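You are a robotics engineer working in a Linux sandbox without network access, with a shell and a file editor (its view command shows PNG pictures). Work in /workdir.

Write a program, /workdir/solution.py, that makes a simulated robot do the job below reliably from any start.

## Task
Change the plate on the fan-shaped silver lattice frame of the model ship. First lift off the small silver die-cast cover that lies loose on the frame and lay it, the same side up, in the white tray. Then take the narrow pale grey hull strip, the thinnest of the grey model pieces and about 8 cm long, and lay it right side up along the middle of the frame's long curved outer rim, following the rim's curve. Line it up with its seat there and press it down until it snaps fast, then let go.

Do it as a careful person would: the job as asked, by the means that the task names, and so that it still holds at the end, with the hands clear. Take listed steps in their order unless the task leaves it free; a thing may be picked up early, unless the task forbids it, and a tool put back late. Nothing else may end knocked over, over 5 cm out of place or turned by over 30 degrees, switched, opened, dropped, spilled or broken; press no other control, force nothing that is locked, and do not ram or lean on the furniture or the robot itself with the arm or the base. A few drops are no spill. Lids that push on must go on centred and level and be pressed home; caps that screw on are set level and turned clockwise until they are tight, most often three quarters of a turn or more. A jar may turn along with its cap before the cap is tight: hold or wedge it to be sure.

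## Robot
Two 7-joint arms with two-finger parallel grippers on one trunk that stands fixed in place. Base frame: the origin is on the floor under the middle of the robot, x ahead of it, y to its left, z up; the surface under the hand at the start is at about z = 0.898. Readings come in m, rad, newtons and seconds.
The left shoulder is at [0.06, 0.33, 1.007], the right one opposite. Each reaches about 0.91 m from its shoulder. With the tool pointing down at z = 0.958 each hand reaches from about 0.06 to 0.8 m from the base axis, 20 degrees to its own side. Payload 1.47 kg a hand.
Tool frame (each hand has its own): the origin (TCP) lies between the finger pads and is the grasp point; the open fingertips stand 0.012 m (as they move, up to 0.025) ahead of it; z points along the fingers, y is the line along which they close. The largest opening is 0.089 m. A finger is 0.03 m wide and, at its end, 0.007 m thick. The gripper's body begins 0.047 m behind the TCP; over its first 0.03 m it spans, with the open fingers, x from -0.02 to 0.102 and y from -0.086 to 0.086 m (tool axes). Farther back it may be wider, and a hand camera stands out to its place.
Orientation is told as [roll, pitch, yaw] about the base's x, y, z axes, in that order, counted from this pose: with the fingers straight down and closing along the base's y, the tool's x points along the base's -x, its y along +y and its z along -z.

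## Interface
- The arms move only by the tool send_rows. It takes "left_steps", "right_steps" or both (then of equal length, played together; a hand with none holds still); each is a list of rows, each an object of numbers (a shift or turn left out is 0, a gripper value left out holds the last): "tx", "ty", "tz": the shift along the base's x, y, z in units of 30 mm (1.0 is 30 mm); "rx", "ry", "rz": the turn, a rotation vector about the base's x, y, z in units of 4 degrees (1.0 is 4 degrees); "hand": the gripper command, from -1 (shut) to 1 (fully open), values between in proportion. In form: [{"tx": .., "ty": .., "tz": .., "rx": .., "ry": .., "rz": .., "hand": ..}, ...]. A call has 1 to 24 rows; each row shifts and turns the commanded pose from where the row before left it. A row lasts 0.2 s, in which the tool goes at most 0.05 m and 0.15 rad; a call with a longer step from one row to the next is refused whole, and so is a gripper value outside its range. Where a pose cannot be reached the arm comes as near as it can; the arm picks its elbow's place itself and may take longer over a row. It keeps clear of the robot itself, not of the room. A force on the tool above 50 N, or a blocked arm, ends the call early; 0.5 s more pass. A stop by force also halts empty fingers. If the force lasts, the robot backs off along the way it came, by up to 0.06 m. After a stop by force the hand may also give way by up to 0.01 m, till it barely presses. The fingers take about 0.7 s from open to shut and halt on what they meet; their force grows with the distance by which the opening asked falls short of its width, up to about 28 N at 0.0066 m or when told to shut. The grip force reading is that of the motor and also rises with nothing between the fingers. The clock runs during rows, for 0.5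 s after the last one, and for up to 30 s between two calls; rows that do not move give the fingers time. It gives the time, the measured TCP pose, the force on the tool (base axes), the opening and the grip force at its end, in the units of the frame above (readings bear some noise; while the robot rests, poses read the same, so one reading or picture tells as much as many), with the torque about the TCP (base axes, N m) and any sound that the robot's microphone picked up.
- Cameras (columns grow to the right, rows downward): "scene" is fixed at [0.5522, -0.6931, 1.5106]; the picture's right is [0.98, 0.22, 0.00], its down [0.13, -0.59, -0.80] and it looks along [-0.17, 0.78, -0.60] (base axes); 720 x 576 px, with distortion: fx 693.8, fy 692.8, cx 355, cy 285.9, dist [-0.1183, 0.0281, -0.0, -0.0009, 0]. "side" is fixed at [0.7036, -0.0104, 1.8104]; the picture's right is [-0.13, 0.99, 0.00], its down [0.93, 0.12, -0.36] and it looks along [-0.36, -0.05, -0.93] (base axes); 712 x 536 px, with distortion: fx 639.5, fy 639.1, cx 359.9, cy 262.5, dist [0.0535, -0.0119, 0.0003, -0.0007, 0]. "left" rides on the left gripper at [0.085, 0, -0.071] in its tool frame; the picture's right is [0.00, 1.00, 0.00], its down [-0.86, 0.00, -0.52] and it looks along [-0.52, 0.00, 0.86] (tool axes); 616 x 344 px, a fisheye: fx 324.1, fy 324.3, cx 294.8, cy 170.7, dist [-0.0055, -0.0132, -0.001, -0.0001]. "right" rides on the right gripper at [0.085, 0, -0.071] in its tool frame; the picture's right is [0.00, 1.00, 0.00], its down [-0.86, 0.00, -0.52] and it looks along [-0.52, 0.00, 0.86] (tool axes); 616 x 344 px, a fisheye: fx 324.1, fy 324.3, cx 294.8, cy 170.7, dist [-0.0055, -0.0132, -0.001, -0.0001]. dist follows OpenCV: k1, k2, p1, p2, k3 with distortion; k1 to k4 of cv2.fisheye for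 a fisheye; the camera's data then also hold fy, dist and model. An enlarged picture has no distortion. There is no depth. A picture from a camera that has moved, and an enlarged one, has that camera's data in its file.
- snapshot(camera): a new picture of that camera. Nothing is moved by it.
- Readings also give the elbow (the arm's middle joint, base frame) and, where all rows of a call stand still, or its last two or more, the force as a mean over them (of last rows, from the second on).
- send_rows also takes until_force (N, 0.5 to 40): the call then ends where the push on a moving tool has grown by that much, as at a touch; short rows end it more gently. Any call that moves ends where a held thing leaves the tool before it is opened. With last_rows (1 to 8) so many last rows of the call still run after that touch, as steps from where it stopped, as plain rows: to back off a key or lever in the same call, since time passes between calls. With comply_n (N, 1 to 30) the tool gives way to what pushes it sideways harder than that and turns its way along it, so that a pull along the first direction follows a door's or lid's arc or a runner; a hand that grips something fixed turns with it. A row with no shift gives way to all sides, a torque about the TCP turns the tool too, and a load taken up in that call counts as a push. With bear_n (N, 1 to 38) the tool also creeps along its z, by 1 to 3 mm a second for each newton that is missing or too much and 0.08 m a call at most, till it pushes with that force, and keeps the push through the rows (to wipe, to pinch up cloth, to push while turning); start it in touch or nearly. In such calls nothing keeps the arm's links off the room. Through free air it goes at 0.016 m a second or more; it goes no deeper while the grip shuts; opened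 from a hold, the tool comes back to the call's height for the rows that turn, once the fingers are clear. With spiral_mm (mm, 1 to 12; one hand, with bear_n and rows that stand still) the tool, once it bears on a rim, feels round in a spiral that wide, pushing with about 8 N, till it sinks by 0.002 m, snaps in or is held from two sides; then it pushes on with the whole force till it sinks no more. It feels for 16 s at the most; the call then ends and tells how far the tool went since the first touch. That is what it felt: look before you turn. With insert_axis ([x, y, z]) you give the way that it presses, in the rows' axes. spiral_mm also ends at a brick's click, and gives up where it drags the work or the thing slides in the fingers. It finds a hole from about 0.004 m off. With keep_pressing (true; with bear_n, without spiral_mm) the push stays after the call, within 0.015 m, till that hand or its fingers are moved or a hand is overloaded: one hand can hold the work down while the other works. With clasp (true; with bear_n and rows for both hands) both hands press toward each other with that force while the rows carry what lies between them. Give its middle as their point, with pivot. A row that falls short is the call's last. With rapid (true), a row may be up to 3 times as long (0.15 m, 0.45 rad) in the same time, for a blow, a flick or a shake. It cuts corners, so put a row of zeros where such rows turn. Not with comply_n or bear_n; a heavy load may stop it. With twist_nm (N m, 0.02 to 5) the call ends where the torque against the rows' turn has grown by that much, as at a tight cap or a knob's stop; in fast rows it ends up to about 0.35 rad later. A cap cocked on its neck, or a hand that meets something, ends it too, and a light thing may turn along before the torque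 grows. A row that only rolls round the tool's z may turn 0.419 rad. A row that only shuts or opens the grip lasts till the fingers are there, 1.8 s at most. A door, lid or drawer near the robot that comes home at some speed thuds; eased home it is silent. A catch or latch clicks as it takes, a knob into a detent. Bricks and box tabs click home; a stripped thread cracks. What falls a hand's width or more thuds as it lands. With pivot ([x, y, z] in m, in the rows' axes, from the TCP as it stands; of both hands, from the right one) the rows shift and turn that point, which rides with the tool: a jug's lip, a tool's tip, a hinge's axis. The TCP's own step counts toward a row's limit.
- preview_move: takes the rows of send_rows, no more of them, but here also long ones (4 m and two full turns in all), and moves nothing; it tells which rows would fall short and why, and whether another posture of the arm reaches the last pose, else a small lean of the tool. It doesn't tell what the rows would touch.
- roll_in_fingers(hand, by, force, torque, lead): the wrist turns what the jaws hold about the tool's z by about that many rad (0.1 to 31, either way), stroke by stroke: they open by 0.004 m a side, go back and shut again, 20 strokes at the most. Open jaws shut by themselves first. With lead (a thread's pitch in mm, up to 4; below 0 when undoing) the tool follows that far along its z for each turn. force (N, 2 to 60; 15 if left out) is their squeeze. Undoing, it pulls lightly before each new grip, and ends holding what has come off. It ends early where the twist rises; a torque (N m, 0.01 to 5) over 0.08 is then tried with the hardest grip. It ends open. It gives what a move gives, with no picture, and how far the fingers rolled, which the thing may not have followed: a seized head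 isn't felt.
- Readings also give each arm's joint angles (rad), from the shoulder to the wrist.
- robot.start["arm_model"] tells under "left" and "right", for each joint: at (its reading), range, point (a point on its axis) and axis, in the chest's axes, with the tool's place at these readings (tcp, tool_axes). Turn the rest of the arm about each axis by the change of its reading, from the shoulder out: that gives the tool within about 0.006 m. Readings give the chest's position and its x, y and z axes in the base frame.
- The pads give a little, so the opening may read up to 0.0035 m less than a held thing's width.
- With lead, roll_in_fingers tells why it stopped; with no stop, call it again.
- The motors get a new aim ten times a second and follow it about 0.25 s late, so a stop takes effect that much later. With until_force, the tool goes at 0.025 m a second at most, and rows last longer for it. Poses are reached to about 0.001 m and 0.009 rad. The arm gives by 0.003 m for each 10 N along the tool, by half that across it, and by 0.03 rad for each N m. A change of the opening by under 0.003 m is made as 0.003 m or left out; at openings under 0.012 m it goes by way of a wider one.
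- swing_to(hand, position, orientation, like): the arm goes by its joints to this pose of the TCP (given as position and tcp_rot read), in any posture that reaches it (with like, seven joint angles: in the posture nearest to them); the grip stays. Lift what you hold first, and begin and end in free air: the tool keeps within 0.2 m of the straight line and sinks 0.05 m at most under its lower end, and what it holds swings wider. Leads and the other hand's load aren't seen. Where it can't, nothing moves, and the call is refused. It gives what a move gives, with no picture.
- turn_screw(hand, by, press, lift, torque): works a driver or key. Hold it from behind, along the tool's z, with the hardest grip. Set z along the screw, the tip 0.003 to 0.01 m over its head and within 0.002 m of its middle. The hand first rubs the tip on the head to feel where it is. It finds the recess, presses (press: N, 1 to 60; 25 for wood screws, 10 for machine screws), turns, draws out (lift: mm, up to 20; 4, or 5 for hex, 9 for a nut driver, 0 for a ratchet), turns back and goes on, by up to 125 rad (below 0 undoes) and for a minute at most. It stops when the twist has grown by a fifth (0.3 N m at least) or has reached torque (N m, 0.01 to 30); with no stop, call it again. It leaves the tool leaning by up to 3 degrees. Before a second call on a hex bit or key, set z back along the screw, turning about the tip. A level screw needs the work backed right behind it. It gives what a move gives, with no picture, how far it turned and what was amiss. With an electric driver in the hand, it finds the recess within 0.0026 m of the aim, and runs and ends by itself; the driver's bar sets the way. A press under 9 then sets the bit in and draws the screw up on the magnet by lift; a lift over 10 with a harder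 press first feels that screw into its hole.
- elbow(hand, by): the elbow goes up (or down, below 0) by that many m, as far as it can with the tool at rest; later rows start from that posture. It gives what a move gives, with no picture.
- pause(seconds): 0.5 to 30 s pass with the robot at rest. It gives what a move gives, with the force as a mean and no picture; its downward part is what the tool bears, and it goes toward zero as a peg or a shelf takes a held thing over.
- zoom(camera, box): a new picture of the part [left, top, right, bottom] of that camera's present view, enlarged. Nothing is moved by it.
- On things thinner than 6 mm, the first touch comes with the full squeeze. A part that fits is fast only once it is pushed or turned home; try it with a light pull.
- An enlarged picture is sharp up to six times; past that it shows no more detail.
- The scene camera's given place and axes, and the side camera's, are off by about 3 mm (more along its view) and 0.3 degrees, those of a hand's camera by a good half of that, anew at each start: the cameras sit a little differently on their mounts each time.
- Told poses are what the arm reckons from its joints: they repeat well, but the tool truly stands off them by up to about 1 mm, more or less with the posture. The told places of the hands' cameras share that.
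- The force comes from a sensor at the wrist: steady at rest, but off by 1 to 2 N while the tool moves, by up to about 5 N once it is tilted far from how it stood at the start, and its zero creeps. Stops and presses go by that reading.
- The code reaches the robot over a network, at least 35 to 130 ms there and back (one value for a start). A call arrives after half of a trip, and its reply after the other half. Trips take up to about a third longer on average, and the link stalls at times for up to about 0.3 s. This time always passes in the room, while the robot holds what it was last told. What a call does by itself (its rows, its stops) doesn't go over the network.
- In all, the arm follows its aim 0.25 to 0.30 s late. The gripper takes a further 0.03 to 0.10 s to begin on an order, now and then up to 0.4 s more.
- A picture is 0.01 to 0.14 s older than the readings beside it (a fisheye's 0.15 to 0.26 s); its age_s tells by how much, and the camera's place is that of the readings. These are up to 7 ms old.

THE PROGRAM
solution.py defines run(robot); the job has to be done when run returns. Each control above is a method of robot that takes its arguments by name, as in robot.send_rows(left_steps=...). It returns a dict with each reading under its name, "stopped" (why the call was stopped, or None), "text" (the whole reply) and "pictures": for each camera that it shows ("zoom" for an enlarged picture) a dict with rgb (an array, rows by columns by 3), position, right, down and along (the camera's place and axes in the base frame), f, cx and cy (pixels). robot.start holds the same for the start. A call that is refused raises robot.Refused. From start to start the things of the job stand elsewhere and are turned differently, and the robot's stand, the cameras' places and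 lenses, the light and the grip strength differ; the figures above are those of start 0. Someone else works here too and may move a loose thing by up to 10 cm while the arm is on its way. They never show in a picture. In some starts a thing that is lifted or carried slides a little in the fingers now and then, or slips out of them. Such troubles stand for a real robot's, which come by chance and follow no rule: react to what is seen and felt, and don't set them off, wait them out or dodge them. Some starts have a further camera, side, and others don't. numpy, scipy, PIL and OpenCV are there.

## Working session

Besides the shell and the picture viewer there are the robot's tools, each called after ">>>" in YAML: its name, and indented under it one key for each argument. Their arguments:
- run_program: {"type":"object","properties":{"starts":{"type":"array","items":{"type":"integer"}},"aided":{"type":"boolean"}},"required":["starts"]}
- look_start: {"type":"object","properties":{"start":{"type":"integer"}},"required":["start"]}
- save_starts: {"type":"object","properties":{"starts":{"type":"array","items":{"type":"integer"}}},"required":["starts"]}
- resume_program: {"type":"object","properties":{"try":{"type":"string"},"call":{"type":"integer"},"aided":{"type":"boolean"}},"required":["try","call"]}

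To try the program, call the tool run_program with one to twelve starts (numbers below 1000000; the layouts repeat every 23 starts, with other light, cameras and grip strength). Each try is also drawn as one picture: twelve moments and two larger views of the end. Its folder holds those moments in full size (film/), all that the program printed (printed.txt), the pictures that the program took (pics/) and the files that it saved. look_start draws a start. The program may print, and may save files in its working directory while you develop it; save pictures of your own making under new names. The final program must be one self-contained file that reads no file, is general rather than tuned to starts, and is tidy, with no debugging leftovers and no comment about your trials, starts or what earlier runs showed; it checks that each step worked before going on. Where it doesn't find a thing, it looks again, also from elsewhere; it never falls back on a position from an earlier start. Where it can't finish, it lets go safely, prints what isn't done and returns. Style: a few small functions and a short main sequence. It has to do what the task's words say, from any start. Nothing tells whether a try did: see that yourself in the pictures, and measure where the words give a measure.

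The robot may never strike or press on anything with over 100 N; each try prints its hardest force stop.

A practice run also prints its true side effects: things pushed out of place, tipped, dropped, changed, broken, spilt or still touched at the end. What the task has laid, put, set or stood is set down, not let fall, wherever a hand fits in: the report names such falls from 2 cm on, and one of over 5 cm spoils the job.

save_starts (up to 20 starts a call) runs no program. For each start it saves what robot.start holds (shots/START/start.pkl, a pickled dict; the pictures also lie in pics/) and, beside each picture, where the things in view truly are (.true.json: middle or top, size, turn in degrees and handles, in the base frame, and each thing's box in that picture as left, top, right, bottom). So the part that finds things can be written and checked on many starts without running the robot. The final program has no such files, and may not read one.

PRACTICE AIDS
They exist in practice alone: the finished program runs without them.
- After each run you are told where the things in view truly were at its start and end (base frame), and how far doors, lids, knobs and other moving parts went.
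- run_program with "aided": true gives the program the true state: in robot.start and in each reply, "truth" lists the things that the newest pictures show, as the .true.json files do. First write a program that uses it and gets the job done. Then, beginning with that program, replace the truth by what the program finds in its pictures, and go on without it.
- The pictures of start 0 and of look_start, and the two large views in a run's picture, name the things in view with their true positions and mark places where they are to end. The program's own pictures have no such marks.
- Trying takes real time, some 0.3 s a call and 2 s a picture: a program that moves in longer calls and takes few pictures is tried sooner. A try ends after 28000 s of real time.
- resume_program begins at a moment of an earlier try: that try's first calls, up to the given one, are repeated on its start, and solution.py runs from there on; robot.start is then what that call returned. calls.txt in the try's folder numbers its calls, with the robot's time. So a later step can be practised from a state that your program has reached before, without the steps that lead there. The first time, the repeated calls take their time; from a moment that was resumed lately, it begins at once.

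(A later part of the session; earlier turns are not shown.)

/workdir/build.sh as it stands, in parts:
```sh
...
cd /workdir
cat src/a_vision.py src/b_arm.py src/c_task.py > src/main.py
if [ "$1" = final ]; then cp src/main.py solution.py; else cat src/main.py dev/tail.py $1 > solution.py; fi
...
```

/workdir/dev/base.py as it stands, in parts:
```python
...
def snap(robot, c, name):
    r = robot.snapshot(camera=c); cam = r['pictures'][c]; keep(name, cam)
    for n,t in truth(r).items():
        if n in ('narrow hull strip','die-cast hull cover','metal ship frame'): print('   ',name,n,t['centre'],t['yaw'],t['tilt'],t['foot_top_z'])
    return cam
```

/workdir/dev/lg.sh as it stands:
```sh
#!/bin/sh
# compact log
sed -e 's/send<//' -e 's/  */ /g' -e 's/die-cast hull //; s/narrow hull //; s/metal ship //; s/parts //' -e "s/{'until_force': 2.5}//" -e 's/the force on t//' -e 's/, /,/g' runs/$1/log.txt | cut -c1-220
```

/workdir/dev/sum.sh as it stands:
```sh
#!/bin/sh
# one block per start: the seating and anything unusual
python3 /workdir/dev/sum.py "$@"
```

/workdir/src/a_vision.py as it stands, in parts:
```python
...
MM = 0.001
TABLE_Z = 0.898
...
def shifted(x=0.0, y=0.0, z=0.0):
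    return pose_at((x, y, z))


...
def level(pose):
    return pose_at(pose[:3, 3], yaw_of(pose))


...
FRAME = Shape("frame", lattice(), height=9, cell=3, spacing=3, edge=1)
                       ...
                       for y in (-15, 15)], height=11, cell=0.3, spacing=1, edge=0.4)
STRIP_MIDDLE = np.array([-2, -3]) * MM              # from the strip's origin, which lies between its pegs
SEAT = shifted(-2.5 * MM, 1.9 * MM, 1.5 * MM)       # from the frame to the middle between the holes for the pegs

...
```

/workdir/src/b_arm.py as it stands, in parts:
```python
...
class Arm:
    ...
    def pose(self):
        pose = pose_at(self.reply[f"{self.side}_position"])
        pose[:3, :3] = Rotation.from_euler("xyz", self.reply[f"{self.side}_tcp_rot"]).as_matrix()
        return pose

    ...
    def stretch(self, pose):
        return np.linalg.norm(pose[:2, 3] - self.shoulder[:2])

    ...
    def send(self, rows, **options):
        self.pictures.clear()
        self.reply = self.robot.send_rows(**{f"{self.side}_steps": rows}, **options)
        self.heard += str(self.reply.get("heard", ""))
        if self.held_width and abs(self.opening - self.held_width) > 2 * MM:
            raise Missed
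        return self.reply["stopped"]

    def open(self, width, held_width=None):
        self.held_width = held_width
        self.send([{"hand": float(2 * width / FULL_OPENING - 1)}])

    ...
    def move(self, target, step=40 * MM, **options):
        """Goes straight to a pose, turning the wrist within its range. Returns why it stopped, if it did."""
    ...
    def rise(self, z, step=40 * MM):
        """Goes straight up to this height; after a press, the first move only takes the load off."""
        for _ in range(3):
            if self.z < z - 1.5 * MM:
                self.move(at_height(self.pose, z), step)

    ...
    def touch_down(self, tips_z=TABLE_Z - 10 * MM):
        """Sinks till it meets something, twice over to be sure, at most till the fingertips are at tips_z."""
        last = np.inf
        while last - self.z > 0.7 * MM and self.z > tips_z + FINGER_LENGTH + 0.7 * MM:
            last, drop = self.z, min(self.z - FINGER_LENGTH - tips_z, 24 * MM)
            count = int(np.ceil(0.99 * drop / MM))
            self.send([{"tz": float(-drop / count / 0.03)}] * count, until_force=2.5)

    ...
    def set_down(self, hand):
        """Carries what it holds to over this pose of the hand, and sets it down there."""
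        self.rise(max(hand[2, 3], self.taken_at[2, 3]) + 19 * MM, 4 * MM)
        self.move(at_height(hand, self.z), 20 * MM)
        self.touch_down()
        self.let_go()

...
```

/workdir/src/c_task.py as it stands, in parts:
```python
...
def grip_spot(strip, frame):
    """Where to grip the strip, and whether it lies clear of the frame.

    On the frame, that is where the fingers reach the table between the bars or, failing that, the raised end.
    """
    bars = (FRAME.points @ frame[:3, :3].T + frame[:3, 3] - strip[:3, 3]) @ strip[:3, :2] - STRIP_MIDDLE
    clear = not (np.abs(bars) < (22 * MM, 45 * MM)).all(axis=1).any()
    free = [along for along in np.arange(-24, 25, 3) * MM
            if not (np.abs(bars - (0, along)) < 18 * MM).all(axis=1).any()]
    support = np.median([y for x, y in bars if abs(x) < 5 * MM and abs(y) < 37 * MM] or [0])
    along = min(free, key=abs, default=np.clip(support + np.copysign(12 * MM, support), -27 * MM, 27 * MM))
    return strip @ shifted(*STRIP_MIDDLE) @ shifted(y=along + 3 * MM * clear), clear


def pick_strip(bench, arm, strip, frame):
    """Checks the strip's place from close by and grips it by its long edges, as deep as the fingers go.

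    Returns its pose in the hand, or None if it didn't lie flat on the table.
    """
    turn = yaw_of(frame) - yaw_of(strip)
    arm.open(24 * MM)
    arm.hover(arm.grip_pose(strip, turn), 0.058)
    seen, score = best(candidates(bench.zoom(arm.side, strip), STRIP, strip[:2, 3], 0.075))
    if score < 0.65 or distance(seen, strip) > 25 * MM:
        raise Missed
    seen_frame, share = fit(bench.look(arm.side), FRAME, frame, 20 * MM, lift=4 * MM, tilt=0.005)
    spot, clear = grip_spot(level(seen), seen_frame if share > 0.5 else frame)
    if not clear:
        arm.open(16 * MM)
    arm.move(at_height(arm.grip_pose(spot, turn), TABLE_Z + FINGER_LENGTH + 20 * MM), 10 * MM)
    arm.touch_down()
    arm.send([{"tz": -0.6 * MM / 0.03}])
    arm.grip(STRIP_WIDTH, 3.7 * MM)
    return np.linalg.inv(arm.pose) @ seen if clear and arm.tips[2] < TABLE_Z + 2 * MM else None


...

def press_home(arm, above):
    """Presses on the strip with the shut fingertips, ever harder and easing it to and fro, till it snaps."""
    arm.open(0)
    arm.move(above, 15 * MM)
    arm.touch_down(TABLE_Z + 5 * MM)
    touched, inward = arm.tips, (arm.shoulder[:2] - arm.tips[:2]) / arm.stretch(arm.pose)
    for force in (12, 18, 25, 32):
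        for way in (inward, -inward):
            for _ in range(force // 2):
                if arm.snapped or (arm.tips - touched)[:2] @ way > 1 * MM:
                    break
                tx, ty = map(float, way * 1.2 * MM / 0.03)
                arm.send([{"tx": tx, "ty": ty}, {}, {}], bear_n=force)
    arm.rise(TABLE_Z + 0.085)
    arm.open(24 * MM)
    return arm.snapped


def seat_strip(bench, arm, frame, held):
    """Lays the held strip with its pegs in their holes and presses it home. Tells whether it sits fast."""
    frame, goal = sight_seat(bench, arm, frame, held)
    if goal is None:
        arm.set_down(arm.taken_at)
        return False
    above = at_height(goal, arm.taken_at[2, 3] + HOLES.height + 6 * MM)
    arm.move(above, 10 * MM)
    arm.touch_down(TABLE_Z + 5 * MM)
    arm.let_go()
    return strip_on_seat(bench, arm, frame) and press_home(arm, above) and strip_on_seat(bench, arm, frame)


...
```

```bash
cd /workdir && python3 - <<'EOF'
p='src/a_vision.py'; s=open(p).read()
s=s.replace('''STRIP_MIDDLE = np.array([-2, -3]) * MM              # from the strip's origin, which lies between its pegs
''','')
open(p,'w').write(s)
p='src/b_arm.py'; s=open(p).read()
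s=s.replace("self.rise(max(hand[2, 3], self.taken_at[2, 3]) + 19 * MM, 4 * MM)","self.rise(self.taken_at[2, 3] + 19 * MM, 4 * MM)")
open(p,'w').write(s)
p='src/c_task.py'; s=open(p).read()
a=s.index('    bars = (FRAME'); b=s.index('def pick_strip')
s=s[:a]+'''    middle = level(strip) @ shifted(x=-2 * MM)
    bars = (FRAME.points @ frame[:3, :3].T + frame[:3, 3] - middle[:3, 3]) @ middle[:3, :2]
    free = [along for along in np.arange(-8, 9) * 3 * MM if np.abs(bars - (0, along)).max(axis=1).min() > 18 * MM]
    support = np.median([y for x, y in bars if abs(x) < 5 * MM and abs(y) < 37 * MM] or [0])
    along = min(free, key=abs, default=np.clip(support + np.copysign(12 * MM, support), -27 * MM, 27 * MM))
    return middle @ shifted(y=along), len(free) == 17


'''+s[b:]
s=s.replace("grip_spot(level(seen), ","grip_spot(seen, ")
a=s.index('def press_home'); b=s.index('def seat_strip')
s=s[:a]+'''def work_in(arm):
    """Presses ever harder till it snaps, easing the work to and fro so that the pegs find the holes' middle."""
    touched, inward = arm.tips, (arm.shoulder - arm.pose[:3, 3])[:2] / arm.stretch(arm.pose)
    for force in (12, 18, 25, 32):
        for way in (inward, -inward):
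            tx, ty = map(float, way * 1.2 * MM / 0.03)
            for _ in range(force // 2):
                if arm.send([{"tx": tx, "ty": ty}, {}, {}], bear_n=force) or arm.snapped:
                    return
                if (arm.tips - touched)[:2] @ way > 1 * MM:
                    break


def press_home(arm, above):
    """Presses on the strip with the shut fingertips. Tells whether it was heard to snap."""
    arm.open(0)
    arm.move(above, 15 * MM)
    arm.touch_down(TABLE_Z + 5 * MM)
    work_in(arm)
    arm.rise(TABLE_Z + 0.085)
    arm.open(24 * MM)
    return arm.snapped


'''+s[b:]
open(p,'w').write(s)
EOF
./build.sh && python3 -m pyflakes src/main.py 2>/dev/null; sed -i 's/snaps=\[(re.search(r"bear_n.: (\\d+)",l) or \[0,.-.\])\[1\] for l in calls if .snap. in l and .snapshot. not in l\]/&; presses=sum("bear_n" in l for l in calls)/; s/.snap.,snaps,/"snap",snaps,"in",presses,/' dev/sum.py; grep -n presses dev/sum.py | cut -c1-100
```

```text
710 solution.py
7:    snaps=[(re.search(r"bear_n': (\d+)",l) or [0,'-'])[1] for l in calls if 'snap' in l and 'snaps
18:    print(d.split('/')[-1],'calls',len(calls),'t',t[-1],"snap",snaps,"in",presses,'grips',grips,'
```

>>> run_program:
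  starts: [24,31,32,33,34,45]
  aided: true

```text
start 24: the program ran to its end; ended at 255 s after 211 calls; force stops 0; side effects: spine strip tipped; picture: runs/040_start24/film.png
truly, at the start (base frame, m): die-cast hull cover middle [0.513, -0.051, 0.912], turned -90.0 degrees; parts tray top [0.72, 0.0, 0.903], turned -90.0 degrees; metal ship frame middle [0.482, -0.05, 0.903], turned -90.0 degrees; narrow hull strip middle [0.449, 0.198, 0.899], turned -90.0 degrees; strip of black tape middle [0.649, -0.161, 0.9], turned -90.0 degrees; phone middle [0.695, 0.293, 0.906], turned -96.0 degrees; tweezers middle [0.696, 0.13, 0.905], turned -21.0 degrees; tweezers leg middle [0.691, 0.138, 0.905], turned to -0.0 degrees (shut 0.0, open 5.0); cable clip middle [0.657, 0.405, 0.906], turned -62.0 degrees; remote number 9 key middle [0.751, 0.21, 0.917], slid to -0.0 (shut 0.0, open 0.001); remote number 8 key middle [0.754, 0.22, 0.917], slid to -0.0 (shut 0.0, open 0.001); remote number 6 key middle [0.761, 0.207, 0.917], slid to -0.0 (shut 0.0, open 0.001); remote number 5 key middle [0.764, 0.217, 0.917], slid to -0.0 (shut 0.0, open 0.001); remote number 4 key middle [0.767, 0.227, 0.917], slid to -0.0 (shut 0.0, open 0.001); nipper handle middle [0.711, -0.177, 0.904], turned to -0.0 degrees (shut 0.0, open 16.0); measuring cup middle [0.764, 0.16, 0.916], turned -90.0 degrees
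truly, at the end (base frame, m): die-cast hull cover middle [0.717, 0.006, 0.909], turned 90.0 degrees; parts tray top [0.72, 0.0, 0.903], turned -90.0 degrees; metal ship frame middle [0.482, -0.05, 0.903], turned -90.0 degrees; bridge deck middle [0.448, 0.713, 0.907], turned -90.0 degrees; model holder stand middle [0.66, -0.442, 0.93], turned -90.0 degrees; pipette middle [0.643, 0.508, 0.905], turned 8.0 degrees; black pigment tub middle [0.634, -0.589, 0.922], turned -90.0 degrees; white charging plug middle [0.627, 0.569, 0.9], turned 180.0 degrees; cable clip middle [0.657, 0.405, 0.906], turned -62.0 degrees; work light key middle [0.673, 0.543, 0.936], slid to -0.0 (shut 0.0, open 0.001); mixing cup middle [0.681, 0.49, 0.92], turned -50.0 degrees; hand drill grip middle [0.697, -0.441, 0.914], turned -86.0 degrees
truly, parts that move: tweezers leg turns from 0 (shut) to 5 (open) degrees: -0 at the start, -0 to -0 on the way, -0 at the end; remote number 9 key slides from 0 (shut) to 1 (open) mm: -0 at the start, -0 to -0 on the way, -0 at the end; remote number 8 key slides from 0 (shut) to 1 (open) mm: -0 at the start, -0 to -0 on the way, -0 at the end; remote number 6 key slides from 0 (shut) to 1 (open) mm: -0 at the start, -0 to -0 on the way, -0 at the end; remote number 5 key slides from 0 (shut) to 1 (open) mm: -0 at the start, -0 to -0 on the way, -0 at the end; remote number 4 key slides from 0 (shut) to 1 (open) mm: -0 at the start, -0 to -0 on the way, -0 at the end; nipper handle turns from 0 (shut) to 16 (open) degrees: -0 at the start, -0 to -0 on the way, -0 at the end; starboard frame screw turns from 0 (shut) to 3240 (open) degrees: -0 at the start, -0 to -0 on the way, 0 at the end
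Not done: the strip is nowhere to be seen
slips 5

start 31: the program ran to its end; ended at 133 s after 95 calls; force stops 0; side effects: none; picture: runs/040_start31/film.png
truly, at the start (base frame, m): die-cast hull cover middle [0.421, 0.002, 0.912], turned -90.0 degrees; parts tray top [0.67, 0.0, 0.903], turned -90.0 degrees; metal ship frame middle [0.39, 0.003, 0.903], turned -90.0 degrees; narrow hull strip middle [0.399, 0.198, 0.899], turned -90.0 degrees; starboard frame screw middle [0.309, -0.041, 0.913], turned to -0.0 degrees (shut 0.0, open 3240.0); port frame screw middle [0.309, 0.047, 0.913], turned to -0.0 degrees (shut 0.0, open 3240.0); tweezers leg middle [0.641, 0.138, 0.905], turned to -0.0 degrees (shut 0.0, open 5.0); tweezers middle [0.646, 0.13, 0.905], turned -21.0 degrees; phone middle [0.645, 0.293, 0.906], turned -96.0 degrees; cable clip middle [0.607, 0.405, 0.906], turned -62.0 degrees; strip of black tape middle [0.599, -0.161, 0.9], turned -90.0 degrees; remote number 9 key middle [0.701, 0.211, 0.917], slid to -0.0 (shut 0.0, open 0.001); remote number 8 key middle [0.704, 0.221, 0.917], slid to -0.0 (shut 0.0, open 0.001); remote number 7 key middle [0.707, 0.231, 0.917], slid to -0.0 (shut 0.0, open 0.001); remote number 6 key middle [0.711, 0.208, 0.917], slid to -0.0 (shut 0.0, open 0.001); remote number 5 key middle [0.714, 0.218, 0.917], slid to -0.0 (shut 0.0, open 0.001)
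truly, at the end (base frame, m): die-cast hull cover middle [0.673, 0.006, 0.909], turned 87.0 degrees; parts tray top [0.67, 0.0, 0.903], turned -90.0 degrees; metal ship frame middle [0.39, 0.003, 0.903], turned -90.0 degrees; model holder stand middle [0.61, -0.442, 0.93], turned -90.0 degrees; pipette middle [0.593, 0.508, 0.905], turned 8.0 degrees; bridge deck middle [0.398, 0.713, 0.907], turned -90.0 degrees; black pigment tub middle [0.584, -0.589, 0.922], turned -90.0 degrees; cable clip middle [0.607, 0.405, 0.906], turned -62.0 degrees; white charging plug middle [0.576, 0.569, 0.9], turned 180.0 degrees; work light key middle [0.623, 0.543, 0.936], slid to -0.0 (shut 0.0, open 0.001); mixing cup middle [0.631, 0.491, 0.92], turned -50.0 degrees; hand drill grip middle [0.647, -0.441, 0.914], turned -86.0 degrees; pocket work light middle [0.643, 0.538, 0.915], turned -90.0 degrees; lamp remote key middle [0.663, 0.444, 0.922], slid to -0.0 (shut 0.0, open 0.001); work light dimmer key middle [0.667, 0.544, 0.936], slid to -0.0 (shut 0.0, open 0.001); pink sanding stick middle [0.651, -0.385, 0.902], turned -28.0 degrees
truly, parts that move: starboard frame screw turns from 0 (shut) to 3240 (open) degrees: -0 at the start, -0 to -0 on the way, 0 at the end; port frame screw turns from 0 (shut) to 3240 (open) degrees: -0 at the start, -0 to -0 on the way, 0 at the end; tweezers leg turns from 0 (shut) to 5 (open) degrees: -0 at the start, -0 to -0 on the way, -0 at the end; remote number 9 key slides from 0 (shut) to 1 (open) mm: -0 at the start, -0 to -0 on the way, -0 at the end; remote number 8 key slides from 0 (shut) to 1 (open) mm: -0 at the start, -0 to -0 on the way, -0 at the end; remote number 7 key slides from 0 (shut) to 1 (open) mm: -0 at the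 start, -0 to -0 on the way, -0 at the end; remote number 6 key slides from 0 (shut) to 1 (open) mm: -0 at the start, -0 to -0 on the way, -0 at the end; remote number 5 key slides from 0 (shut) to 1 (open) mm: -0 at the start, -0 to -0 on the way, -0 at the end
slips 1

start 32: the program ran to its end; ended at 101 s after 70 calls; force stops 0; side effects: none; picture: runs/040_start32/film.png
truly, at the start (base frame, m): die-cast hull cover middle [0.48, -0.101, 0.912], turned -90.0 degrees; parts tray top [0.67, -0.05, 0.903], turned -90.0 degrees; metal ship frame middle [0.449, -0.1, 0.903], turned -90.0 degrees; narrow hull strip middle [0.399, 0.148, 0.899], turned -90.0 degrees; strip of black tape middle [0.599, -0.211, 0.9], turned -90.0 degrees; tweezers middle [0.646, 0.08, 0.905], turned -21.0 degrees; tweezers leg middle [0.641, 0.088, 0.905], turned to -0.0 degrees (shut 0.0, open 5.0); phone middle [0.645, 0.243, 0.906], turned -96.0 degrees; cable clip middle [0.607, 0.355, 0.906], turned -62.0 degrees; nipper handle middle [0.661, -0.227, 0.904], turned to -0.0 degrees (shut 0.0, open 16.0); parts tray middle [0.67, -0.05, 0.91], turned -90.0 degrees; measuring cup middle [0.714, 0.11, 0.916], turned -90.0 degrees; computer mouse middle [0.661, -0.337, 0.918], turned -78.0 degrees; wooden stick middle [0.723, 0.127, 0.911], turned 141.0 degrees; sprue nippers middle [0.707, -0.23, 0.904], turned -106.0 degrees; long screwdriver middle [0.693, 0.146, 0.904], turned 156.0 degrees
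truly, at the end (base frame, m): die-cast hull cover middle [0.669, -0.045, 0.909], turned -92.0 degrees; parts tray top [0.67, -0.05, 0.903], turned -90.0 degrees; metal ship frame middle [0.449, -0.1, 0.903], turned -90.0 degrees; bridge deck middle [0.398, 0.663, 0.907], turned -90.0 degrees; model holder stand middle [0.61, -0.492, 0.93], turned -90.0 degrees; pipette middle [0.593, 0.458, 0.905], turned 8.0 degrees; white charging plug middle [0.577, 0.519, 0.9], turned 180.0 degrees; work light key middle [0.623, 0.493, 0.936], slid to -0.0 (shut 0.0, open 0.001); mixing cup middle [0.631, 0.44, 0.92], turned -50.0 degrees; cable clip middle [0.607, 0.355, 0.906], turned -62.0 degrees; camera record key middle [0.633, 0.595, 0.949], slid to -0.0 (shut 0.0, open 0.001); black pigment tub middle [0.584, -0.639, 0.922], turned -90.0 degrees; pocket work light middle [0.643, 0.488, 0.915], turned -90.0 degrees; hand drill grip middle [0.647, -0.491, 0.914], turned -86.0 degrees; work light dimmer key middle [0.667, 0.493, 0.936], slid to -0.0 (shut 0.0, open 0.001); lamp remote key middle [0.663, 0.393, 0.922], slid to -0.0 (shut 0.0, open 0.001)
truly, parts that move: tweezers leg turns from 0 (shut) to 5 (open) degrees: -0 at the start, -0 to -0 on the way, -0 at the end; nipper handle turns from 0 (shut) to 16 (open) degrees: -0 at the start, -0 to -0 on the way, -0 at the end; work light key slides from 0 (shut) to 1 (open) mm: -0 at the start, -0 to -0 on the way, -0 at the end; camera record key slides from 0 (shut) to 1 (open) mm: -0 at the start, -0 to -0 on the way, -0 at the end; work light dimmer key slides from 0 (shut) to 1 (open) mm: -0 at the start, -0 to -0 on the way, -0 at the end; port frame screw turns from 0 (shut) to 3240 (open) degrees: -0 at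 the start, -0 to -0 on the way, 0 at the end; starboard frame screw turns from 0 (shut) to 3240 (open) degrees: -0 at the start, -0 to -0 on the way, 0 at the end; torch button slides from 0 (shut) to 2 (open) mm: -0 at the start, -0 to -0 on the way, -0 at the end
slips 0

start 33: the program ran to its end; ended at 119 s after 77 calls; force stops 0; side effects: none; picture: runs/040_start33/film.png
truly, at the start (base frame, m): die-cast hull cover middle [0.458, -0.051, 0.912], turned -90.0 degrees; parts tray top [0.67, 0.0, 0.903], turned -90.0 degrees; metal ship frame middle [0.427, -0.05, 0.903], turned -90.0 degrees; narrow hull strip middle [0.399, 0.198, 0.899], turned -90.0 degrees; strip of black tape middle [0.599, -0.161, 0.9], turned -90.0 degrees; nipper handle middle [0.661, -0.177, 0.904], turned to -0.0 degrees (shut 0.0, open 16.0); tweezers middle [0.646, 0.13, 0.905], turned -21.0 degrees; tweezers leg middle [0.641, 0.138, 0.905], turned to -0.0 degrees (shut 0.0, open 5.0); computer mouse middle [0.661, -0.287, 0.918], turned -78.0 degrees; phone middle [0.645, 0.293, 0.906], turned -96.0 degrees; parts tray middle [0.67, 0.0, 0.91], turned -90.0 degrees; sprue nippers middle [0.707, -0.18, 0.904], turned -106.0 degrees; window insert middle [0.649, -0.352, 0.901], turned -19.0 degrees; remote number 9 key middle [0.701, 0.21, 0.917], slid to -0.0 (shut 0.0, open 0.001); remote number 8 key middle [0.704, 0.22, 0.917], slid to -0.0 (shut 0.0, open 0.001); window insert middle [0.659, -0.353, 0.901], turned -7.0 degrees
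truly, at the end (base frame, m): die-cast hull cover middle [0.671, -0.007, 0.909], turned 90.0 degrees; parts tray top [0.67, 0.0, 0.903], turned -90.0 degrees; metal ship frame middle [0.426, -0.049, 0.903], turned -90.0 degrees; model holder stand middle [0.61, -0.442, 0.93], turned -90.0 degrees; pipette middle [0.593, 0.508, 0.905], turned 8.0 degrees; bridge deck middle [0.398, 0.713, 0.907], turned -90.0 degrees; black pigment tub middle [0.584, -0.589, 0.922], turned -90.0 degrees; cable clip middle [0.607, 0.405, 0.906], turned -62.0 degrees; white charging plug middle [0.577, 0.569, 0.9], turned 180.0 degrees; work light key middle [0.623, 0.543, 0.936], slid to -0.0 (shut 0.0, open 0.001); mixing cup middle [0.631, 0.49, 0.92], turned -50.0 degrees; hand drill grip middle [0.647, -0.441, 0.914], turned -86.0 degrees; pocket work light middle [0.643, 0.538, 0.915], turned -90.0 degrees; lamp remote key middle [0.663, 0.443, 0.922], slid to -0.0 (shut 0.0, open 0.001); work light dimmer key middle [0.667, 0.543, 0.936], slid to -0.0 (shut 0.0, open 0.001); lamp remote middle [0.664, 0.439, 0.91], turned -99.0 degrees
truly, parts that move: nipper handle turns from 0 (shut) to 16 (open) degrees: -0 at the start, -0 to -0 on the way, -0 at the end; tweezers leg turns from 0 (shut) to 5 (open) degrees: -0 at the start, -0 to -0 on the way, -0 at the end; remote number 9 key slides from 0 (shut) to 1 (open) mm: -0 at the start, -0 to -0 on the way, -0 at the end; remote number 8 key slides from 0 (shut) to 1 (open) mm: -0 at the start, -0 to -0 on the way, -0 at the end; work light key slides from 0 (shut) to 1 (open) mm: -0 at the start, -0 to -0 on the way, -0 at the end; lamp remote key slides from 0 (shut) to 1 (open) mm: -0 at the start, -0 to -0 on the way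, -0 at the end; port frame screw turns from 0 (shut) to 3240 (open) degrees: -0 at the start, -0 to -0 on the way, 0 at the end; starboard frame screw turns from 0 (shut) to 3240 (open) degrees: -0 at the start, -0 to -0 on the way, 0 at the end
slips 0

start 34: the program ran to its end; ended at 399 s after 329 calls; force stops 0; side effects: spine strip tipped; picture: runs/040_start34/film.png
truly, at the start (base frame, m): die-cast hull cover middle [0.421, -0.169, 0.912], turned -90.0 degrees; parts tray top [0.67, -0.05, 0.903], turned -90.0 degrees; metal ship frame middle [0.39, -0.168, 0.903], turned -90.0 degrees; starboard frame screw middle [0.309, -0.212, 0.913], turned to -0.0 degrees (shut 0.0, open 3240.0); narrow hull strip middle [0.399, 0.148, 0.899], turned -90.0 degrees; strip of black tape middle [0.599, -0.211, 0.9], turned -90.0 degrees; tweezers middle [0.646, 0.08, 0.905], turned -21.0 degrees; tweezers leg middle [0.641, 0.088, 0.905], turned to -0.0 degrees (shut 0.0, open 5.0); phone middle [0.645, 0.243, 0.906], turned -96.0 degrees; cable clip middle [0.607, 0.355, 0.906], turned -62.0 degrees; remote number 9 key middle [0.701, 0.16, 0.917], slid to -0.0 (shut 0.0, open 0.001); nipper handle middle [0.661, -0.227, 0.904], turned to -0.0 degrees (shut 0.0, open 16.0); remote number 8 key middle [0.704, 0.17, 0.917], slid to -0.0 (shut 0.0, open 0.001); remote number 7 key middle [0.707, 0.181, 0.917], slid to -0.0 (shut 0.0, open 0.001); remote number 6 key middle [0.711, 0.157, 0.917], slid to -0.0 (shut 0.0, open 0.001); computer mouse middle [0.661, -0.337, 0.918], turned -78.0 degrees
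truly, at the end (base frame, m): die-cast hull cover middle [0.668, -0.046, 0.909], turned -91.0 degrees; parts tray top [0.67, -0.05, 0.903], turned -90.0 degrees; metal ship frame middle [0.39, -0.168, 0.903], turned -90.0 degrees; bridge deck middle [0.398, 0.663, 0.907], turned -90.0 degrees; starboard frame screw middle [0.309, -0.212, 0.913], turned to 0.0 degrees (shut 0.0, open 3240.0); model holder stand middle [0.61, -0.492, 0.93], turned -90.0 degrees; pipette middle [0.593, 0.458, 0.905], turned 8.0 degrees; white charging plug middle [0.577, 0.519, 0.9], turned 180.0 degrees; work light key middle [0.623, 0.493, 0.936], slid to -0.0 (shut 0.0, open 0.001); mixing cup middle [0.631, 0.44, 0.92], turned -50.0 degrees; cable clip middle [0.607, 0.355, 0.906], turned -62.0 degrees; black pigment tub middle [0.584, -0.639, 0.922], turned -90.0 degrees; pocket work light middle [0.643, 0.488, 0.915], turned -90.0 degrees; hand drill grip middle [0.647, -0.491, 0.914], turned -86.0 degrees; work light dimmer key middle [0.667, 0.493, 0.936], slid to -0.0 (shut 0.0, open 0.001); pink sanding stick middle [0.651, -0.435, 0.902], turned -28.0 degrees
truly, parts that move: starboard frame screw turns from 0 (shut) to 3240 (open) degrees: -0 at the start, -0 to -0 on the way, 0 at the end; tweezers leg turns from 0 (shut) to 5 (open) degrees: -0 at the start, -0 to -0 on the way, -0 at the end; remote number 9 key slides from 0 (shut) to 1 (open) mm: -0 at the start, -0 to -0 on the way, -0 at the end; nipper handle turns from 0 (shut) to 16 (open) degrees: -0 at the start, -0 to -0 on the way, -0 at the end; remote number 8 key slides from 0 (shut) to 1 (open) mm: -0 at the start, -0 to -0 on the way, -0 at the end; remote number 7 key slides from 0 (shut) to 1 (open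) mm: -0 at the start, -0 to -0 on the way, -0 at the end; remote number 6 key slides from 0 (shut) to 1 (open) mm: -0 at the start, -0 to -0 on the way, -0 at the end; work light key slides from 0 (shut) to 1 (open) mm: -0 at the start, -0 to -0 on the way, -0 at the end
Not done: the strip is not fast on the rim
slips 2

start 45: the program ran to its end; ended at 134 s after 87 calls; force stops 0; side effects: none; picture: runs/040_start45/film.png
truly, at the start (base frame, m): die-cast hull cover middle [0.471, -0.208, 0.912], turned -90.0 degrees; parts tray top [0.72, -0.05, 0.903], turned -90.0 degrees; metal ship frame middle [0.44, -0.207, 0.903], turned -90.0 degrees; narrow hull strip middle [0.449, 0.148, 0.899], turned -90.0 degrees; tweezers middle [0.696, 0.08, 0.905], turned -21.0 degrees; tweezers leg middle [0.691, 0.088, 0.905], turned to -0.0 degrees (shut 0.0, open 5.0); strip of black tape middle [0.649, -0.211, 0.9], turned -90.0 degrees; phone middle [0.695, 0.243, 0.906], turned -96.0 degrees
truly, at the end (base frame, m): die-cast hull cover middle [0.721, -0.059, 0.909], turned 90.0 degrees; parts tray top [0.72, -0.05, 0.903], turned -90.0 degrees; metal ship frame middle [0.439, -0.207, 0.903], turned -90.0 degrees; bridge deck middle [0.448, 0.663, 0.907], turned -90.0 degrees; model holder stand middle [0.66, -0.492, 0.93], turned -90.0 degrees; narrow hull strip middle [0.525, -0.209, 0.909], turned -90.0 degrees; pipette middle [0.643, 0.458, 0.905], turned 8.0 degrees; white charging plug middle [0.627, 0.519, 0.9], turned 180.0 degrees; work light key middle [0.673, 0.493, 0.936], slid to -0.0 (shut 0.0, open 0.001); cable clip middle [0.657, 0.355, 0.906], turned -62.0 degrees; mixing cup middle [0.681, 0.44, 0.92],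 turned -50.0 degrees; black pigment tub middle [0.634, -0.639, 0.922], turned -90.0 degrees; water bottle cap middle [0.45, 0.86, 1.051], turned -90.0 degrees; pocket work light middle [0.693, 0.488, 0.915], turned -90.0 degrees; hand drill grip middle [0.697, -0.491, 0.914], turned -86.0 degrees
truly, parts that move: tweezers leg turns from 0 (shut) to 5 (open) degrees: -0 at the start, -0 to -0 on the way, -0 at the end; work light key slides from 0 (shut) to 1 (open) mm: -0 at the start, -0 to -0 on the way, -0 at the end; nipper handle turns from 0 (shut) to 16 (open) degrees: -0 at the start, -0 to -0 on the way, -0 at the end; port frame screw turns from 0 (shut) to 3240 (open) degrees: -0 at the start, -0 to -0 on the way, 0 at the end; starboard frame screw turns from 0 (shut) to 3240 (open) degrees: -0 at the start, -0 to -0 on the way, 0 at the end; torch button slides from 0 (shut) to 2 (open) mm: -0 at the start, -0 to -0 on the way, -0 at the end; remote number 9 key slides from 0 (shut) to 1 (open) mm: -0 at the start, -0 to -0 on the way, -0 at the end; remote number 8 key slides from 0 (shut) to 1 (open) mm: -0 at the start, -0 to -0 on the way, -0 at the end
slips 0
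```

```bash
cd /workdir && sh dev/sum.sh 040
```

```text
040_start24 calls 211 t 255.4 snap [] in 0 grips ['24.7', '24.7', '24.7', '24.7', '25.2', '9.6'] fits [] slips ['15:send<move', '36:send<move', '57:send<move', '77:send<move', '136:send<move']
      cover:[0.717,0.006,0.909],90.0,0 tray:[0.72,0.0],-90.0 frame:[0.482,-0.05,0.903],-90.0,0 strip:[0.526,-0.033,0.908],-77.0,176
     ! Not done: the strip is nowhere to be seen
040_start31 calls 95 t 133.0 snap ['12'] in 6 grips ['25.3', '25.3', '9.5'] fits ['0.68', '0.94', '0.96'] slips ['15:send<move']
      cover:[0.673,0.006,0.909],87.0,0 tray:[0.67,0.0],-90.0 frame:[0.39,0.003,0.903],-90.0,0 strip:[0.476,0.002,0.909],-90.0,0
040_start32 calls 70 t 100.5 snap ['12'] in 1 grips ['25.2', '9.6'] fits ['0.66', '0.92', '0.99']
      cover:[0.669,-0.045,0.909],-92.0,0 tray:[0.67,-0.05],-90.0 frame:[0.449,-0.1,0.903],-90.0,0 strip:[0.535,-0.102,0.909],-90.0,0
040_start33 calls 77 t 118.6 snap ['12'] in 5 grips ['25.1', '9.6'] fits ['0.56', '0.93', '0.97']
      cover:[0.671,-0.007,0.909],90.0,0 tray:[0.67,0.0],-90.0 frame:[0.426,-0.049,0.903],-90.0,0 strip:[0.512,-0.05,0.909],-89.0,0
040_start34 calls 329 t 399.2 snap [] in 0 grips ['25.2', '9.6', '8.8'] fits [] slips ['59:send<move', '92:send<move']
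      cover:[0.668,-0.046,0.909],-91.0,0 tray:[0.67,-0.05],-90.0 frame:[0.39,-0.168,0.903],-90.0,0 strip:[0.44,-0.073,0.904],163.0,167
     ! Not done: the strip is not fast on the rim
040_start45 calls 87 t 134.1 snap ['12'] in 10 grips ['25.1', '9.7'] fits ['0.62', '0.64', '0.93', '0.99']
      cover:[0.721,-0.059,0.909],90.0,0 tray:[0.72,-0.05],-90.0 frame:[0.439,-0.207,0.903],-90.0,0 strip:[0.525,-0.209,0.909],-90.0,0
```

```bash
cd /workdir && sh dev/lg.sh 040_start24 | sed -n '/^11[89] /,/^15[0-9] /p' | grep -v snapshot | cut -c1-150 | head -60; echo; sh dev/lg.sh 040_start34 | sed -n '/^ 5[6-9] /,/^12[0-9] /p' | grep -v snapshot | cut -c1-150
```

```text
 find tray (714.6 0.1 921.5 | 0.00 -0.13 -0.12) 0.68 0.33
119 149.9 L open n=1 p=[330.9,449.9,1171.1] rot=[-0.1,0.2,-0.1] F=[0.0,-0.3,-0.1] op=88.8 g=0 
120 154.6 L move n=15 p=[678.2,18.3,1064.0] rot=[-11.3,5.6,90.4] F=[0.1,-0.1,-0.5] op=88.8 g=0 
 fit tray (719.6 3.1 921.5 | 0.00 0.00 0.06) -> (720.1 -0.2 920.5 | 0.02 0.01 -0.05) 0.97
 find_cover (718.4 2.0 914.0 | 0.00 0.00 180.00) ['0.79@718,2','0.67@775,-28','0.57@775,29']
 find strip (450.5 203.2 902.5 | -0.03 0.03 0.06) 0.97 0.51
 find strip (550.1 71.4 901.4 | 0.01 -0.00 21.81) 0.70 0.67
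 find strip (451.6 191.4 900.6 | -0.01 -0.01 1.45) 0.70 0.48
 find strip (565.9 -45.7 901.1 | 0.00 -0.01 179.77) 0.66 0.58
125 zoom {'camera': 'scene','box': [386,408,480,455]}
 findZ strip (449.0 202.8 899.3 | -0.02 -0.16 -0.07) 0.94 0.00
 find frame (572.3 -46.4 909.4 | -0.12 0.13 0.09) 0.77 0.60
 find frame (569.3 -55.7 908.5 | -0.06 0.05 0.10) 0.86 0.60
 find frame (572.6 -49.8 907.4 | -0.04 0.01 -0.04) 0.79 0.56
 find frame (567.9 -49.5 907.4 | -0.03 0.06 -0.13) 0.77 0.64
126 164.7 L open n=1 p=[678.7,17.7,1062.9] rot=[-11.3,5.6,90.4] F=[0.1,0.1,-0.3] op=23.5 g=0 
127 167.0 L move n=8 p=[448.7,202.5,955.9] rot=[-0.2,0.2,89.9] F=[0.3,0.1,-0.1] op=23.5 g=0 
129 zoom {'camera': 'left','box': [162,121,422,251]}
 findZ strip (451.2 203.3 900.0 | -0.07 -0.01 0.01) 0.92 0.00
 fit frame (569.3 -55.7 908.5 | 0.00 0.00 0.10) -> (569.3 -55.7 908.5 | 0.00 0.00 0.10) 0.00
130 168.3 L move n=2 p=[448.8,203.6,942.7] rot=[-0.1,0.1,89.9] F=[0.2,-0.2,-0.4] op=23.5 g=0 
131 173.5 L touch_down n=24  p=[449.9,203.8,923.1] rot=[-0.1,0.1,89.9] F=[0.4,-0.1,0.0] op=23.5 g=0 STOP  
132 174.6 L touch_down n=10  p=[449.8,203.7,923.1] rot=[-0.1,0.1,89.9] F=[0.3,-0.3,0.0] op=23.5 g=0 STOP  
133 175.4 L pick_strip n=1 p=[449.7,203.7,923.1] rot=[-0.1,0.1,89.9] F=[0.3,-0.2,0.0] op=23.5 g=0 
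134 177.1 L open n=1 p=[449.9,203.7,923.0] rot=[0.2,-0.2,89.9] F=[0.2,-0.4,3.1] op=9.6 g=17 
 TRUE strip ([0.45,0.199,0.899],-91.0,0)
135 178.7 L move n=5 p=[449.2,203.6,940.7] rot=[0.2,-0.2,89.9] F=[0.2,-0.1,-0.2] op=9.6 g=17 
 TRUE strip ([0.449,0.199,0.917],-91.0,0)
136 182.2 L move n=14 p=[534.0,-54.1,942.3] rot=[-0.1,0.0,89.9] F=[0.0,-0.1,-0.4] op=6.0 g=0 STOP the held thing left the tool; the commanded pose is 
 TRUE strip ([0.526,-0.033,0.908],-77.0,176)
137 183.1 L open n=1 p=[533.9,-54.3,942.5] rot=[-0.1,0.1,89.9] F=[0.3,0.0,-0.1] op=15.1 g=0 
138 184.5 L move n=4 p=[534.2,-54.0,957.5] rot=[-0.2,0.1,90.0] F=[0.3,-0.2,-0.4] op=15.1 g=0 
139 185.3 L move n=1 p=[533.3,-54.0,982.2] rot=[-0.1,0.0,89.9] F=[-0.1,-0.3,-0.8] op=15.1 g=0 
140 186.6 L open n=1 p=[534.1,-54.2,983.2] rot=[-0.2,0.1,89.9] F=[0.4,-0.3,-0.2] op=88.8 g=0 
141 187.4 L move n=1 p=[533.2,-53.9,1017.4] rot=[-0.1,-0.1,89.9] F=[0.2,-0.3,-0.4] op=88.8 g=0 
 find strip (481.5 57.5 900.9 | -0.00 0.01 -60.83) 0.64 0.63
 find strip (549.6 63.5 901.5 | -0.02 -0.01 -156.82) 0.70 0.66
 find strip (479.0 63.7 900.1 | 0.00 -0.04 -60.98) 0.55 0.46
 find strip (434.2 32.7 900.9 | -0.00 0.00 -61.16) 0.60 0.57
146 zoom {'camera': 'right','box': [537,201,596,230]}
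 findZ strip (519.5 85.6 899.3 | -0.02 -0.09 -61.16) 0.34 0.26
147 zoom {'camera': 'right','box': [466,213,535,247]}
 findZ strip (627.1 -132.5 901.2 | 0.00 -0.00 179.24) 0.39 0.28
148 zoom {'camera': 'scene','box': [301,350,390,395]}
 findZ strip (495.5 4.2 901.1 | -0.00 -0.01 104.21) 0.39 0.39
149 zoom {'camera': 'scene','box': [305,345,393,389]}
 findZ strip (485.3 60.8 900.9 | -0.00 0.02 -60.87) 0.39 0.39
150 zoom {'camera': 'side','box': [337,287,412,325]}

 56 90.3 R pick_strip n=1 p=[400.8,151.9,922.4] rot=[0.2,0.4,-90.1] F=[-0.4,-0.1,1.5] op=23.6 g=0 
 57 91.3 R open n=1 p=[400.3,152.0,922.2] rot=[0.1,0.3,-90.1] F=[-0.9,-0.2,1.1] op=9.6 g=18 
 TRUE strip ([0.401,0.148,0.899],-91.0,0)
 58 92.9 R move n=5 p=[400.0,151.6,942.0] rot=[0.2,0.4,-90.1] F=[-0.3,-0.2,0.0] op=9.6 g=19 
 TRUE strip ([0.401,0.148,0.919],-91.0,0)
 59 95.3 R move n=17 p=[426.0,-27.5,942.0] rot=[0.2,0.2,-90.0] F=[-0.7,-0.3,0.0] op=6.4 g=0 STOP the held thing left the tool; the commanded pose is n
 TRUE strip ([0.431,0.064,0.899],-86.0,178)
 60 96.3 R open n=1 p=[426.4,-28.0,942.0] rot=[0.2,0.2,-90.0] F=[-0.2,-0.3,-0.1] op=15.2 g=0 
 61 97.7 R move n=4 p=[426.6,-27.7,957.3] rot=[0.2,0.2,-90.0] F=[-0.2,-0.3,0.0] op=15.2 g=0 
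 62 98.6 R move n=1 p=[425.8,-27.7,983.1] rot=[0.2,0.2,-90.0] F=[-0.2,-0.2,0.1] op=15.2 g=0 
 63 100.2 R open n=1 p=[425.9,-27.8,982.9] rot=[0.2,0.1,-90.0] F=[-0.2,-0.2,0.0] op=88.8 g=0 
 64 101.0 R move n=1 p=[425.6,-27.9,1017.9] rot=[0.0,0.1,-90.0] F=[0.1,-0.1,-0.3] op=88.8 g=0 
 find strip (430.5 57.9 901.1 | -0.00 0.02 -178.17) 0.92 0.62
 find strip (437.2 -169.6 902.0 | 0.00 0.01 88.98) 0.62 0.61
 find strip (426.6 63.7 903.3 | 0.03 0.04 -177.92) 0.91 0.46
 find strip (357.1 -255.7 901.1 | 0.00 0.00 58.48) 0.60 0.53
 69 zoom {'camera': 'scene','box': [386,284,459,321]}
 findZ strip (431.1 58.4 899.8 | 0.01 0.09 -178.01) 0.51 0.01
 70 zoom {'camera': 'left','box': [4,140,78,177]}
 findZ strip (425.6 68.7 907.0 | 0.08 0.11 -178.24) 0.53 0.00
 71 zoom {'camera': 'scene','box': [185,282,257,318]}
 findZ strip (388.0 -224.5 901.3 | 0.00 0.00 -105.10) 0.46 0.39
 72 zoom {'camera': 'right','box': [239,247,375,315]}
 findZ strip (418.7 -178.0 896.8 | 0.00 -0.15 89.17) 0.49 0.42
 73 zoom {'camera': 'right','box': [159,249,292,315]}
 findZ strip (361.7 -178.4 896.4 | -0.02 -0.12 89.09) 0.49 0.46
 74 zoom {'camera': 'side','box': [262,377,330,411]}
 findZ strip (339.2 -247.0 901.0 | 0.01 -0.00 -121.12) 0.35 0.35
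 75 108.1 R move n=1 p=[425.3,-28.3,1048.3] rot=[0.0,0.0,-90.1] F=[-0.5,-0.1,-0.2] op=88.8 g=0 
 76 111.1 R move n=12 p=[331.0,-449.7,1168.1] rot=[0.5,0.2,0.4] F=[-0.3,0.1,0.0] op=88.8 g=0 
 find strip (430.5 57.9 901.1 | -0.00 0.02 -178.15) 0.92 0.55
 find strip (425.3 54.0 903.4 | -0.07 0.04 -179.40) 0.74 0.57
 find strip (426.7 63.6 903.1 | 0.02 0.04 -177.90) 0.91 0.71
 find strip (431.4 64.0 901.6 | -0.01 -0.00 -178.48) 0.93 0.54
 81 zoom {'camera': 'side','box': [358,230,422,262]}
 findZ strip (432.3 63.6 901.2 | -0.00 0.00 -178.35) 0.72 0.00
 find frame (482.1 -172.6 909.3 | -0.03 0.03 0.11) 0.90 0.63
 find frame (478.3 -168.5 905.6 | -0.13 0.13 0.02) 0.82 0.56
 find frame (480.9 -168.1 910.9 | 0.11 0.09 -0.17) 0.91 0.65
 82 121.3 R open n=1 p=[331.0,-448.9,1168.2] rot=[0.0,0.2,0.1] F=[-0.5,0.1,-0.3] op=23.6 g=0 
 83 124.9 R move n=15 p=[433.2,64.5,957.3] rot=[0.2,-0.3,-88.4] F=[-0.3,-0.3,0.4] op=23.6 g=0 
 85 zoom {'camera': 'right','box': [162,125,422,255]}
 findZ strip (431.2 65.4 899.9 | -0.02 -0.00 -177.96) 0.76 0.00
 fit frame (480.9 -168.1 910.9 | 0.00 0.00 -0.17) -> (481.7 -160.9 909.1 | -0.03 -0.01 0.08) 0.11
 86 126.4 R move n=2 p=[433.6,64.7,942.9] rot=[-0.2,0.5,-87.9] F=[-0.4,-0.3,0.1] op=23.6 g=0 
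 87 131.3 R touch_down n=24  p=[433.3,65.0,922.5] rot=[-0.2,0.4,-87.9] F=[-0.7,-0.3,0.0] op=23.6 g=0 STOP  
 88 132.6 R touch_down n=10  p=[433.3,65.0,922.5] rot=[-0.2,0.4,-87.9] F=[-0.8,-0.1,0.4] op=23.6 g=0 STOP  
 89 133.4 R pick_strip n=1 p=[433.4,65.1,922.5] rot=[-0.1,0.4,-87.9] F=[-0.9,-0.5,1.7] op=23.6 g=0 
 90 134.4 R open n=1 p=[433.7,65.1,922.4] rot=[0.0,0.4,-87.9] F=[0.1,-0.1,2.2] op=8.8 g=18 
 TRUE strip ([0.433,0.064,0.899],-86.0,178)
 91 136.0 R move n=5 p=[432.9,65.2,941.6] rot=[0.0,0.4,-87.9] F=[-0.3,-0.1,-0.1] op=8.8 g=18 
 TRUE strip ([0.432,0.065,0.918],-86.0,178)
 92 140.3 R move n=23 p=[442.4,-123.4,941.3] rot=[-0.3,-0.4,122.2] F=[-0.7,-0.2,-0.2] op=5.2 g=0 STOP the held thing left the tool; the commanded pose
 TRUE strip ([0.44,-0.073,0.904],163.0,167)
 93 141.3 R open n=1 p=[442.1,-123.6,941.2] rot=[-0.3,-0.4,122.2] F=[-0.5,-0.3,-0.4] op=14.4 g=0 
 94 142.7 R move n=4 p=[442.6,-123.5,956.6] rot=[-0.3,-0.4,122.2] F=[-0.3,-0.1,-0.1] op=14.4 g=0 
 95 143.5 R move n=1 p=[441.7,-123.7,983.3] rot=[-0.4,-0.3,122.2] F=[-0.4,-0.1,-0.5] op=14.4 g=0 
 96 144.9 R open n=1 p=[441.9,-123.7,983.4] rot=[-0.4,-0.4,122.2] F=[-0.4,-0.1,-0.1] op=88.8 g=0 
 97 145.7 R move n=1 p=[441.6,-124.0,1017.3] rot=[0.1,0.1,122.2] F=[-0.3,0.0,-0.3] op=88.8 g=0 
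 find strip (323.7 -249.2 900.9 | -0.00 0.03 -121.70) 0.76 0.70
 find strip (442.8 -72.2 905.4 | 0.00 -0.07 77.55) 0.59 0.58
 find strip (574.5 34.3 900.4 | -0.00 -0.05 178.08) 0.46 0.45
 find strip (428.3 -167.3 901.0 | 0.00 -0.01 -91.26) 0.63 0.62
102 zoom {'camera': 'scene','box': [204,254,274,289]}
 findZ strip (267.8 -243.5 901.3 | -0.00 -0.00 -0.80) 0.51 0.41
103 zoom {'camera': 'scene','box': [247,269,319,305]}
 findZ strip (371.5 -173.0 901.2 | -0.01 -0.00 -90.81) 0.40 0.35
104 zoom {'camera': 'side','box': [316,342,384,376]}
 findZ strip (435.6 -165.9 900.9 | -0.00 0.01 89.53) 0.35 0.28
105 zoom {'camera': 'scene','box': [179,295,251,331]}
 findZ strip (452.3 -288.3 901.6 | -0.00 -0.02 154.41) 0.39 0.36
106 zoom {'camera': 'side','box': [276,396,345,430]}
 findZ strip (407.0 -286.5 901.1 | 0.00 -0.00 -121.15) 0.35 0.35
107 zoom {'camera': 'right','box': [165,147,344,236]}
 findZ strip (441.3 -70.6 903.2 | 0.00 -0.03 77.70) 0.60 0.35
108 152.3 R move n=1 p=[441.6,-123.7,1048.3] rot=[0.1,0.0,122.2] F=[-0.7,-0.1,-0.4] op=88.8 g=0 
109 157.9 R move n=24 p=[353.3,-385.3,1144.4] rot=[-0.1,0.1,-47.5] F=[-0.3,-0.3,-0.3] op=88.8 g=0 
110 159.7 R move n=6 p=[330.8,-450.9,1168.3] rot=[-0.1,-0.2,0.1] F=[-0.2,-0.3,-0.4] op=88.8 g=0 
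 find strip (403.9 -291.7 901.1 | 0.00 -0.02 59.17) 0.63 0.54
 find strip (474.6 -211.4 900.8 | -0.01 -0.02 170.78) 0.59 0.54
 find strip (457.8 -65.3 900.9 | -0.00 -0.00 22.15) 0.69 0.46
 find strip (452.8 -281.3 901.1 | -0.00 0.00 156.14) 0.52 0.51
115 zoom {'camera': 'left','box': [0,159,61,190]}
 findZ strip (466.3 -96.1 901.3 | 0.01 0.00 -162.68) 0.36 0.34
116 zoom {'camera': 'scene','box': [179,294,251,331]}
 findZ strip (452.3 -288.3 901.5 | -0.00 -0.02 154.45) 0.42 0.38
117 zoom {'camera': 'right','box': [424,164,509,207]}
 findZ strip (447.2 -161.4 899.3 | 0.01 0.08 88.97) 0.36 0.35
118 zoom {'camera': 'scene','box': [530,535,612,576]}
 findZ strip (879.3 159.9 901.8 | 0.01 -0.01 40.05) 0.37 0.13
119 zoom {'camera': 'right','box': [379,149,473,196]}
 findZ strip (459.4 -275.2 900.8 | 0.00 0.01 -25.38) 0.43 0.38
120 zoom {'camera': 'side','box': [308,408,377,442]}
```

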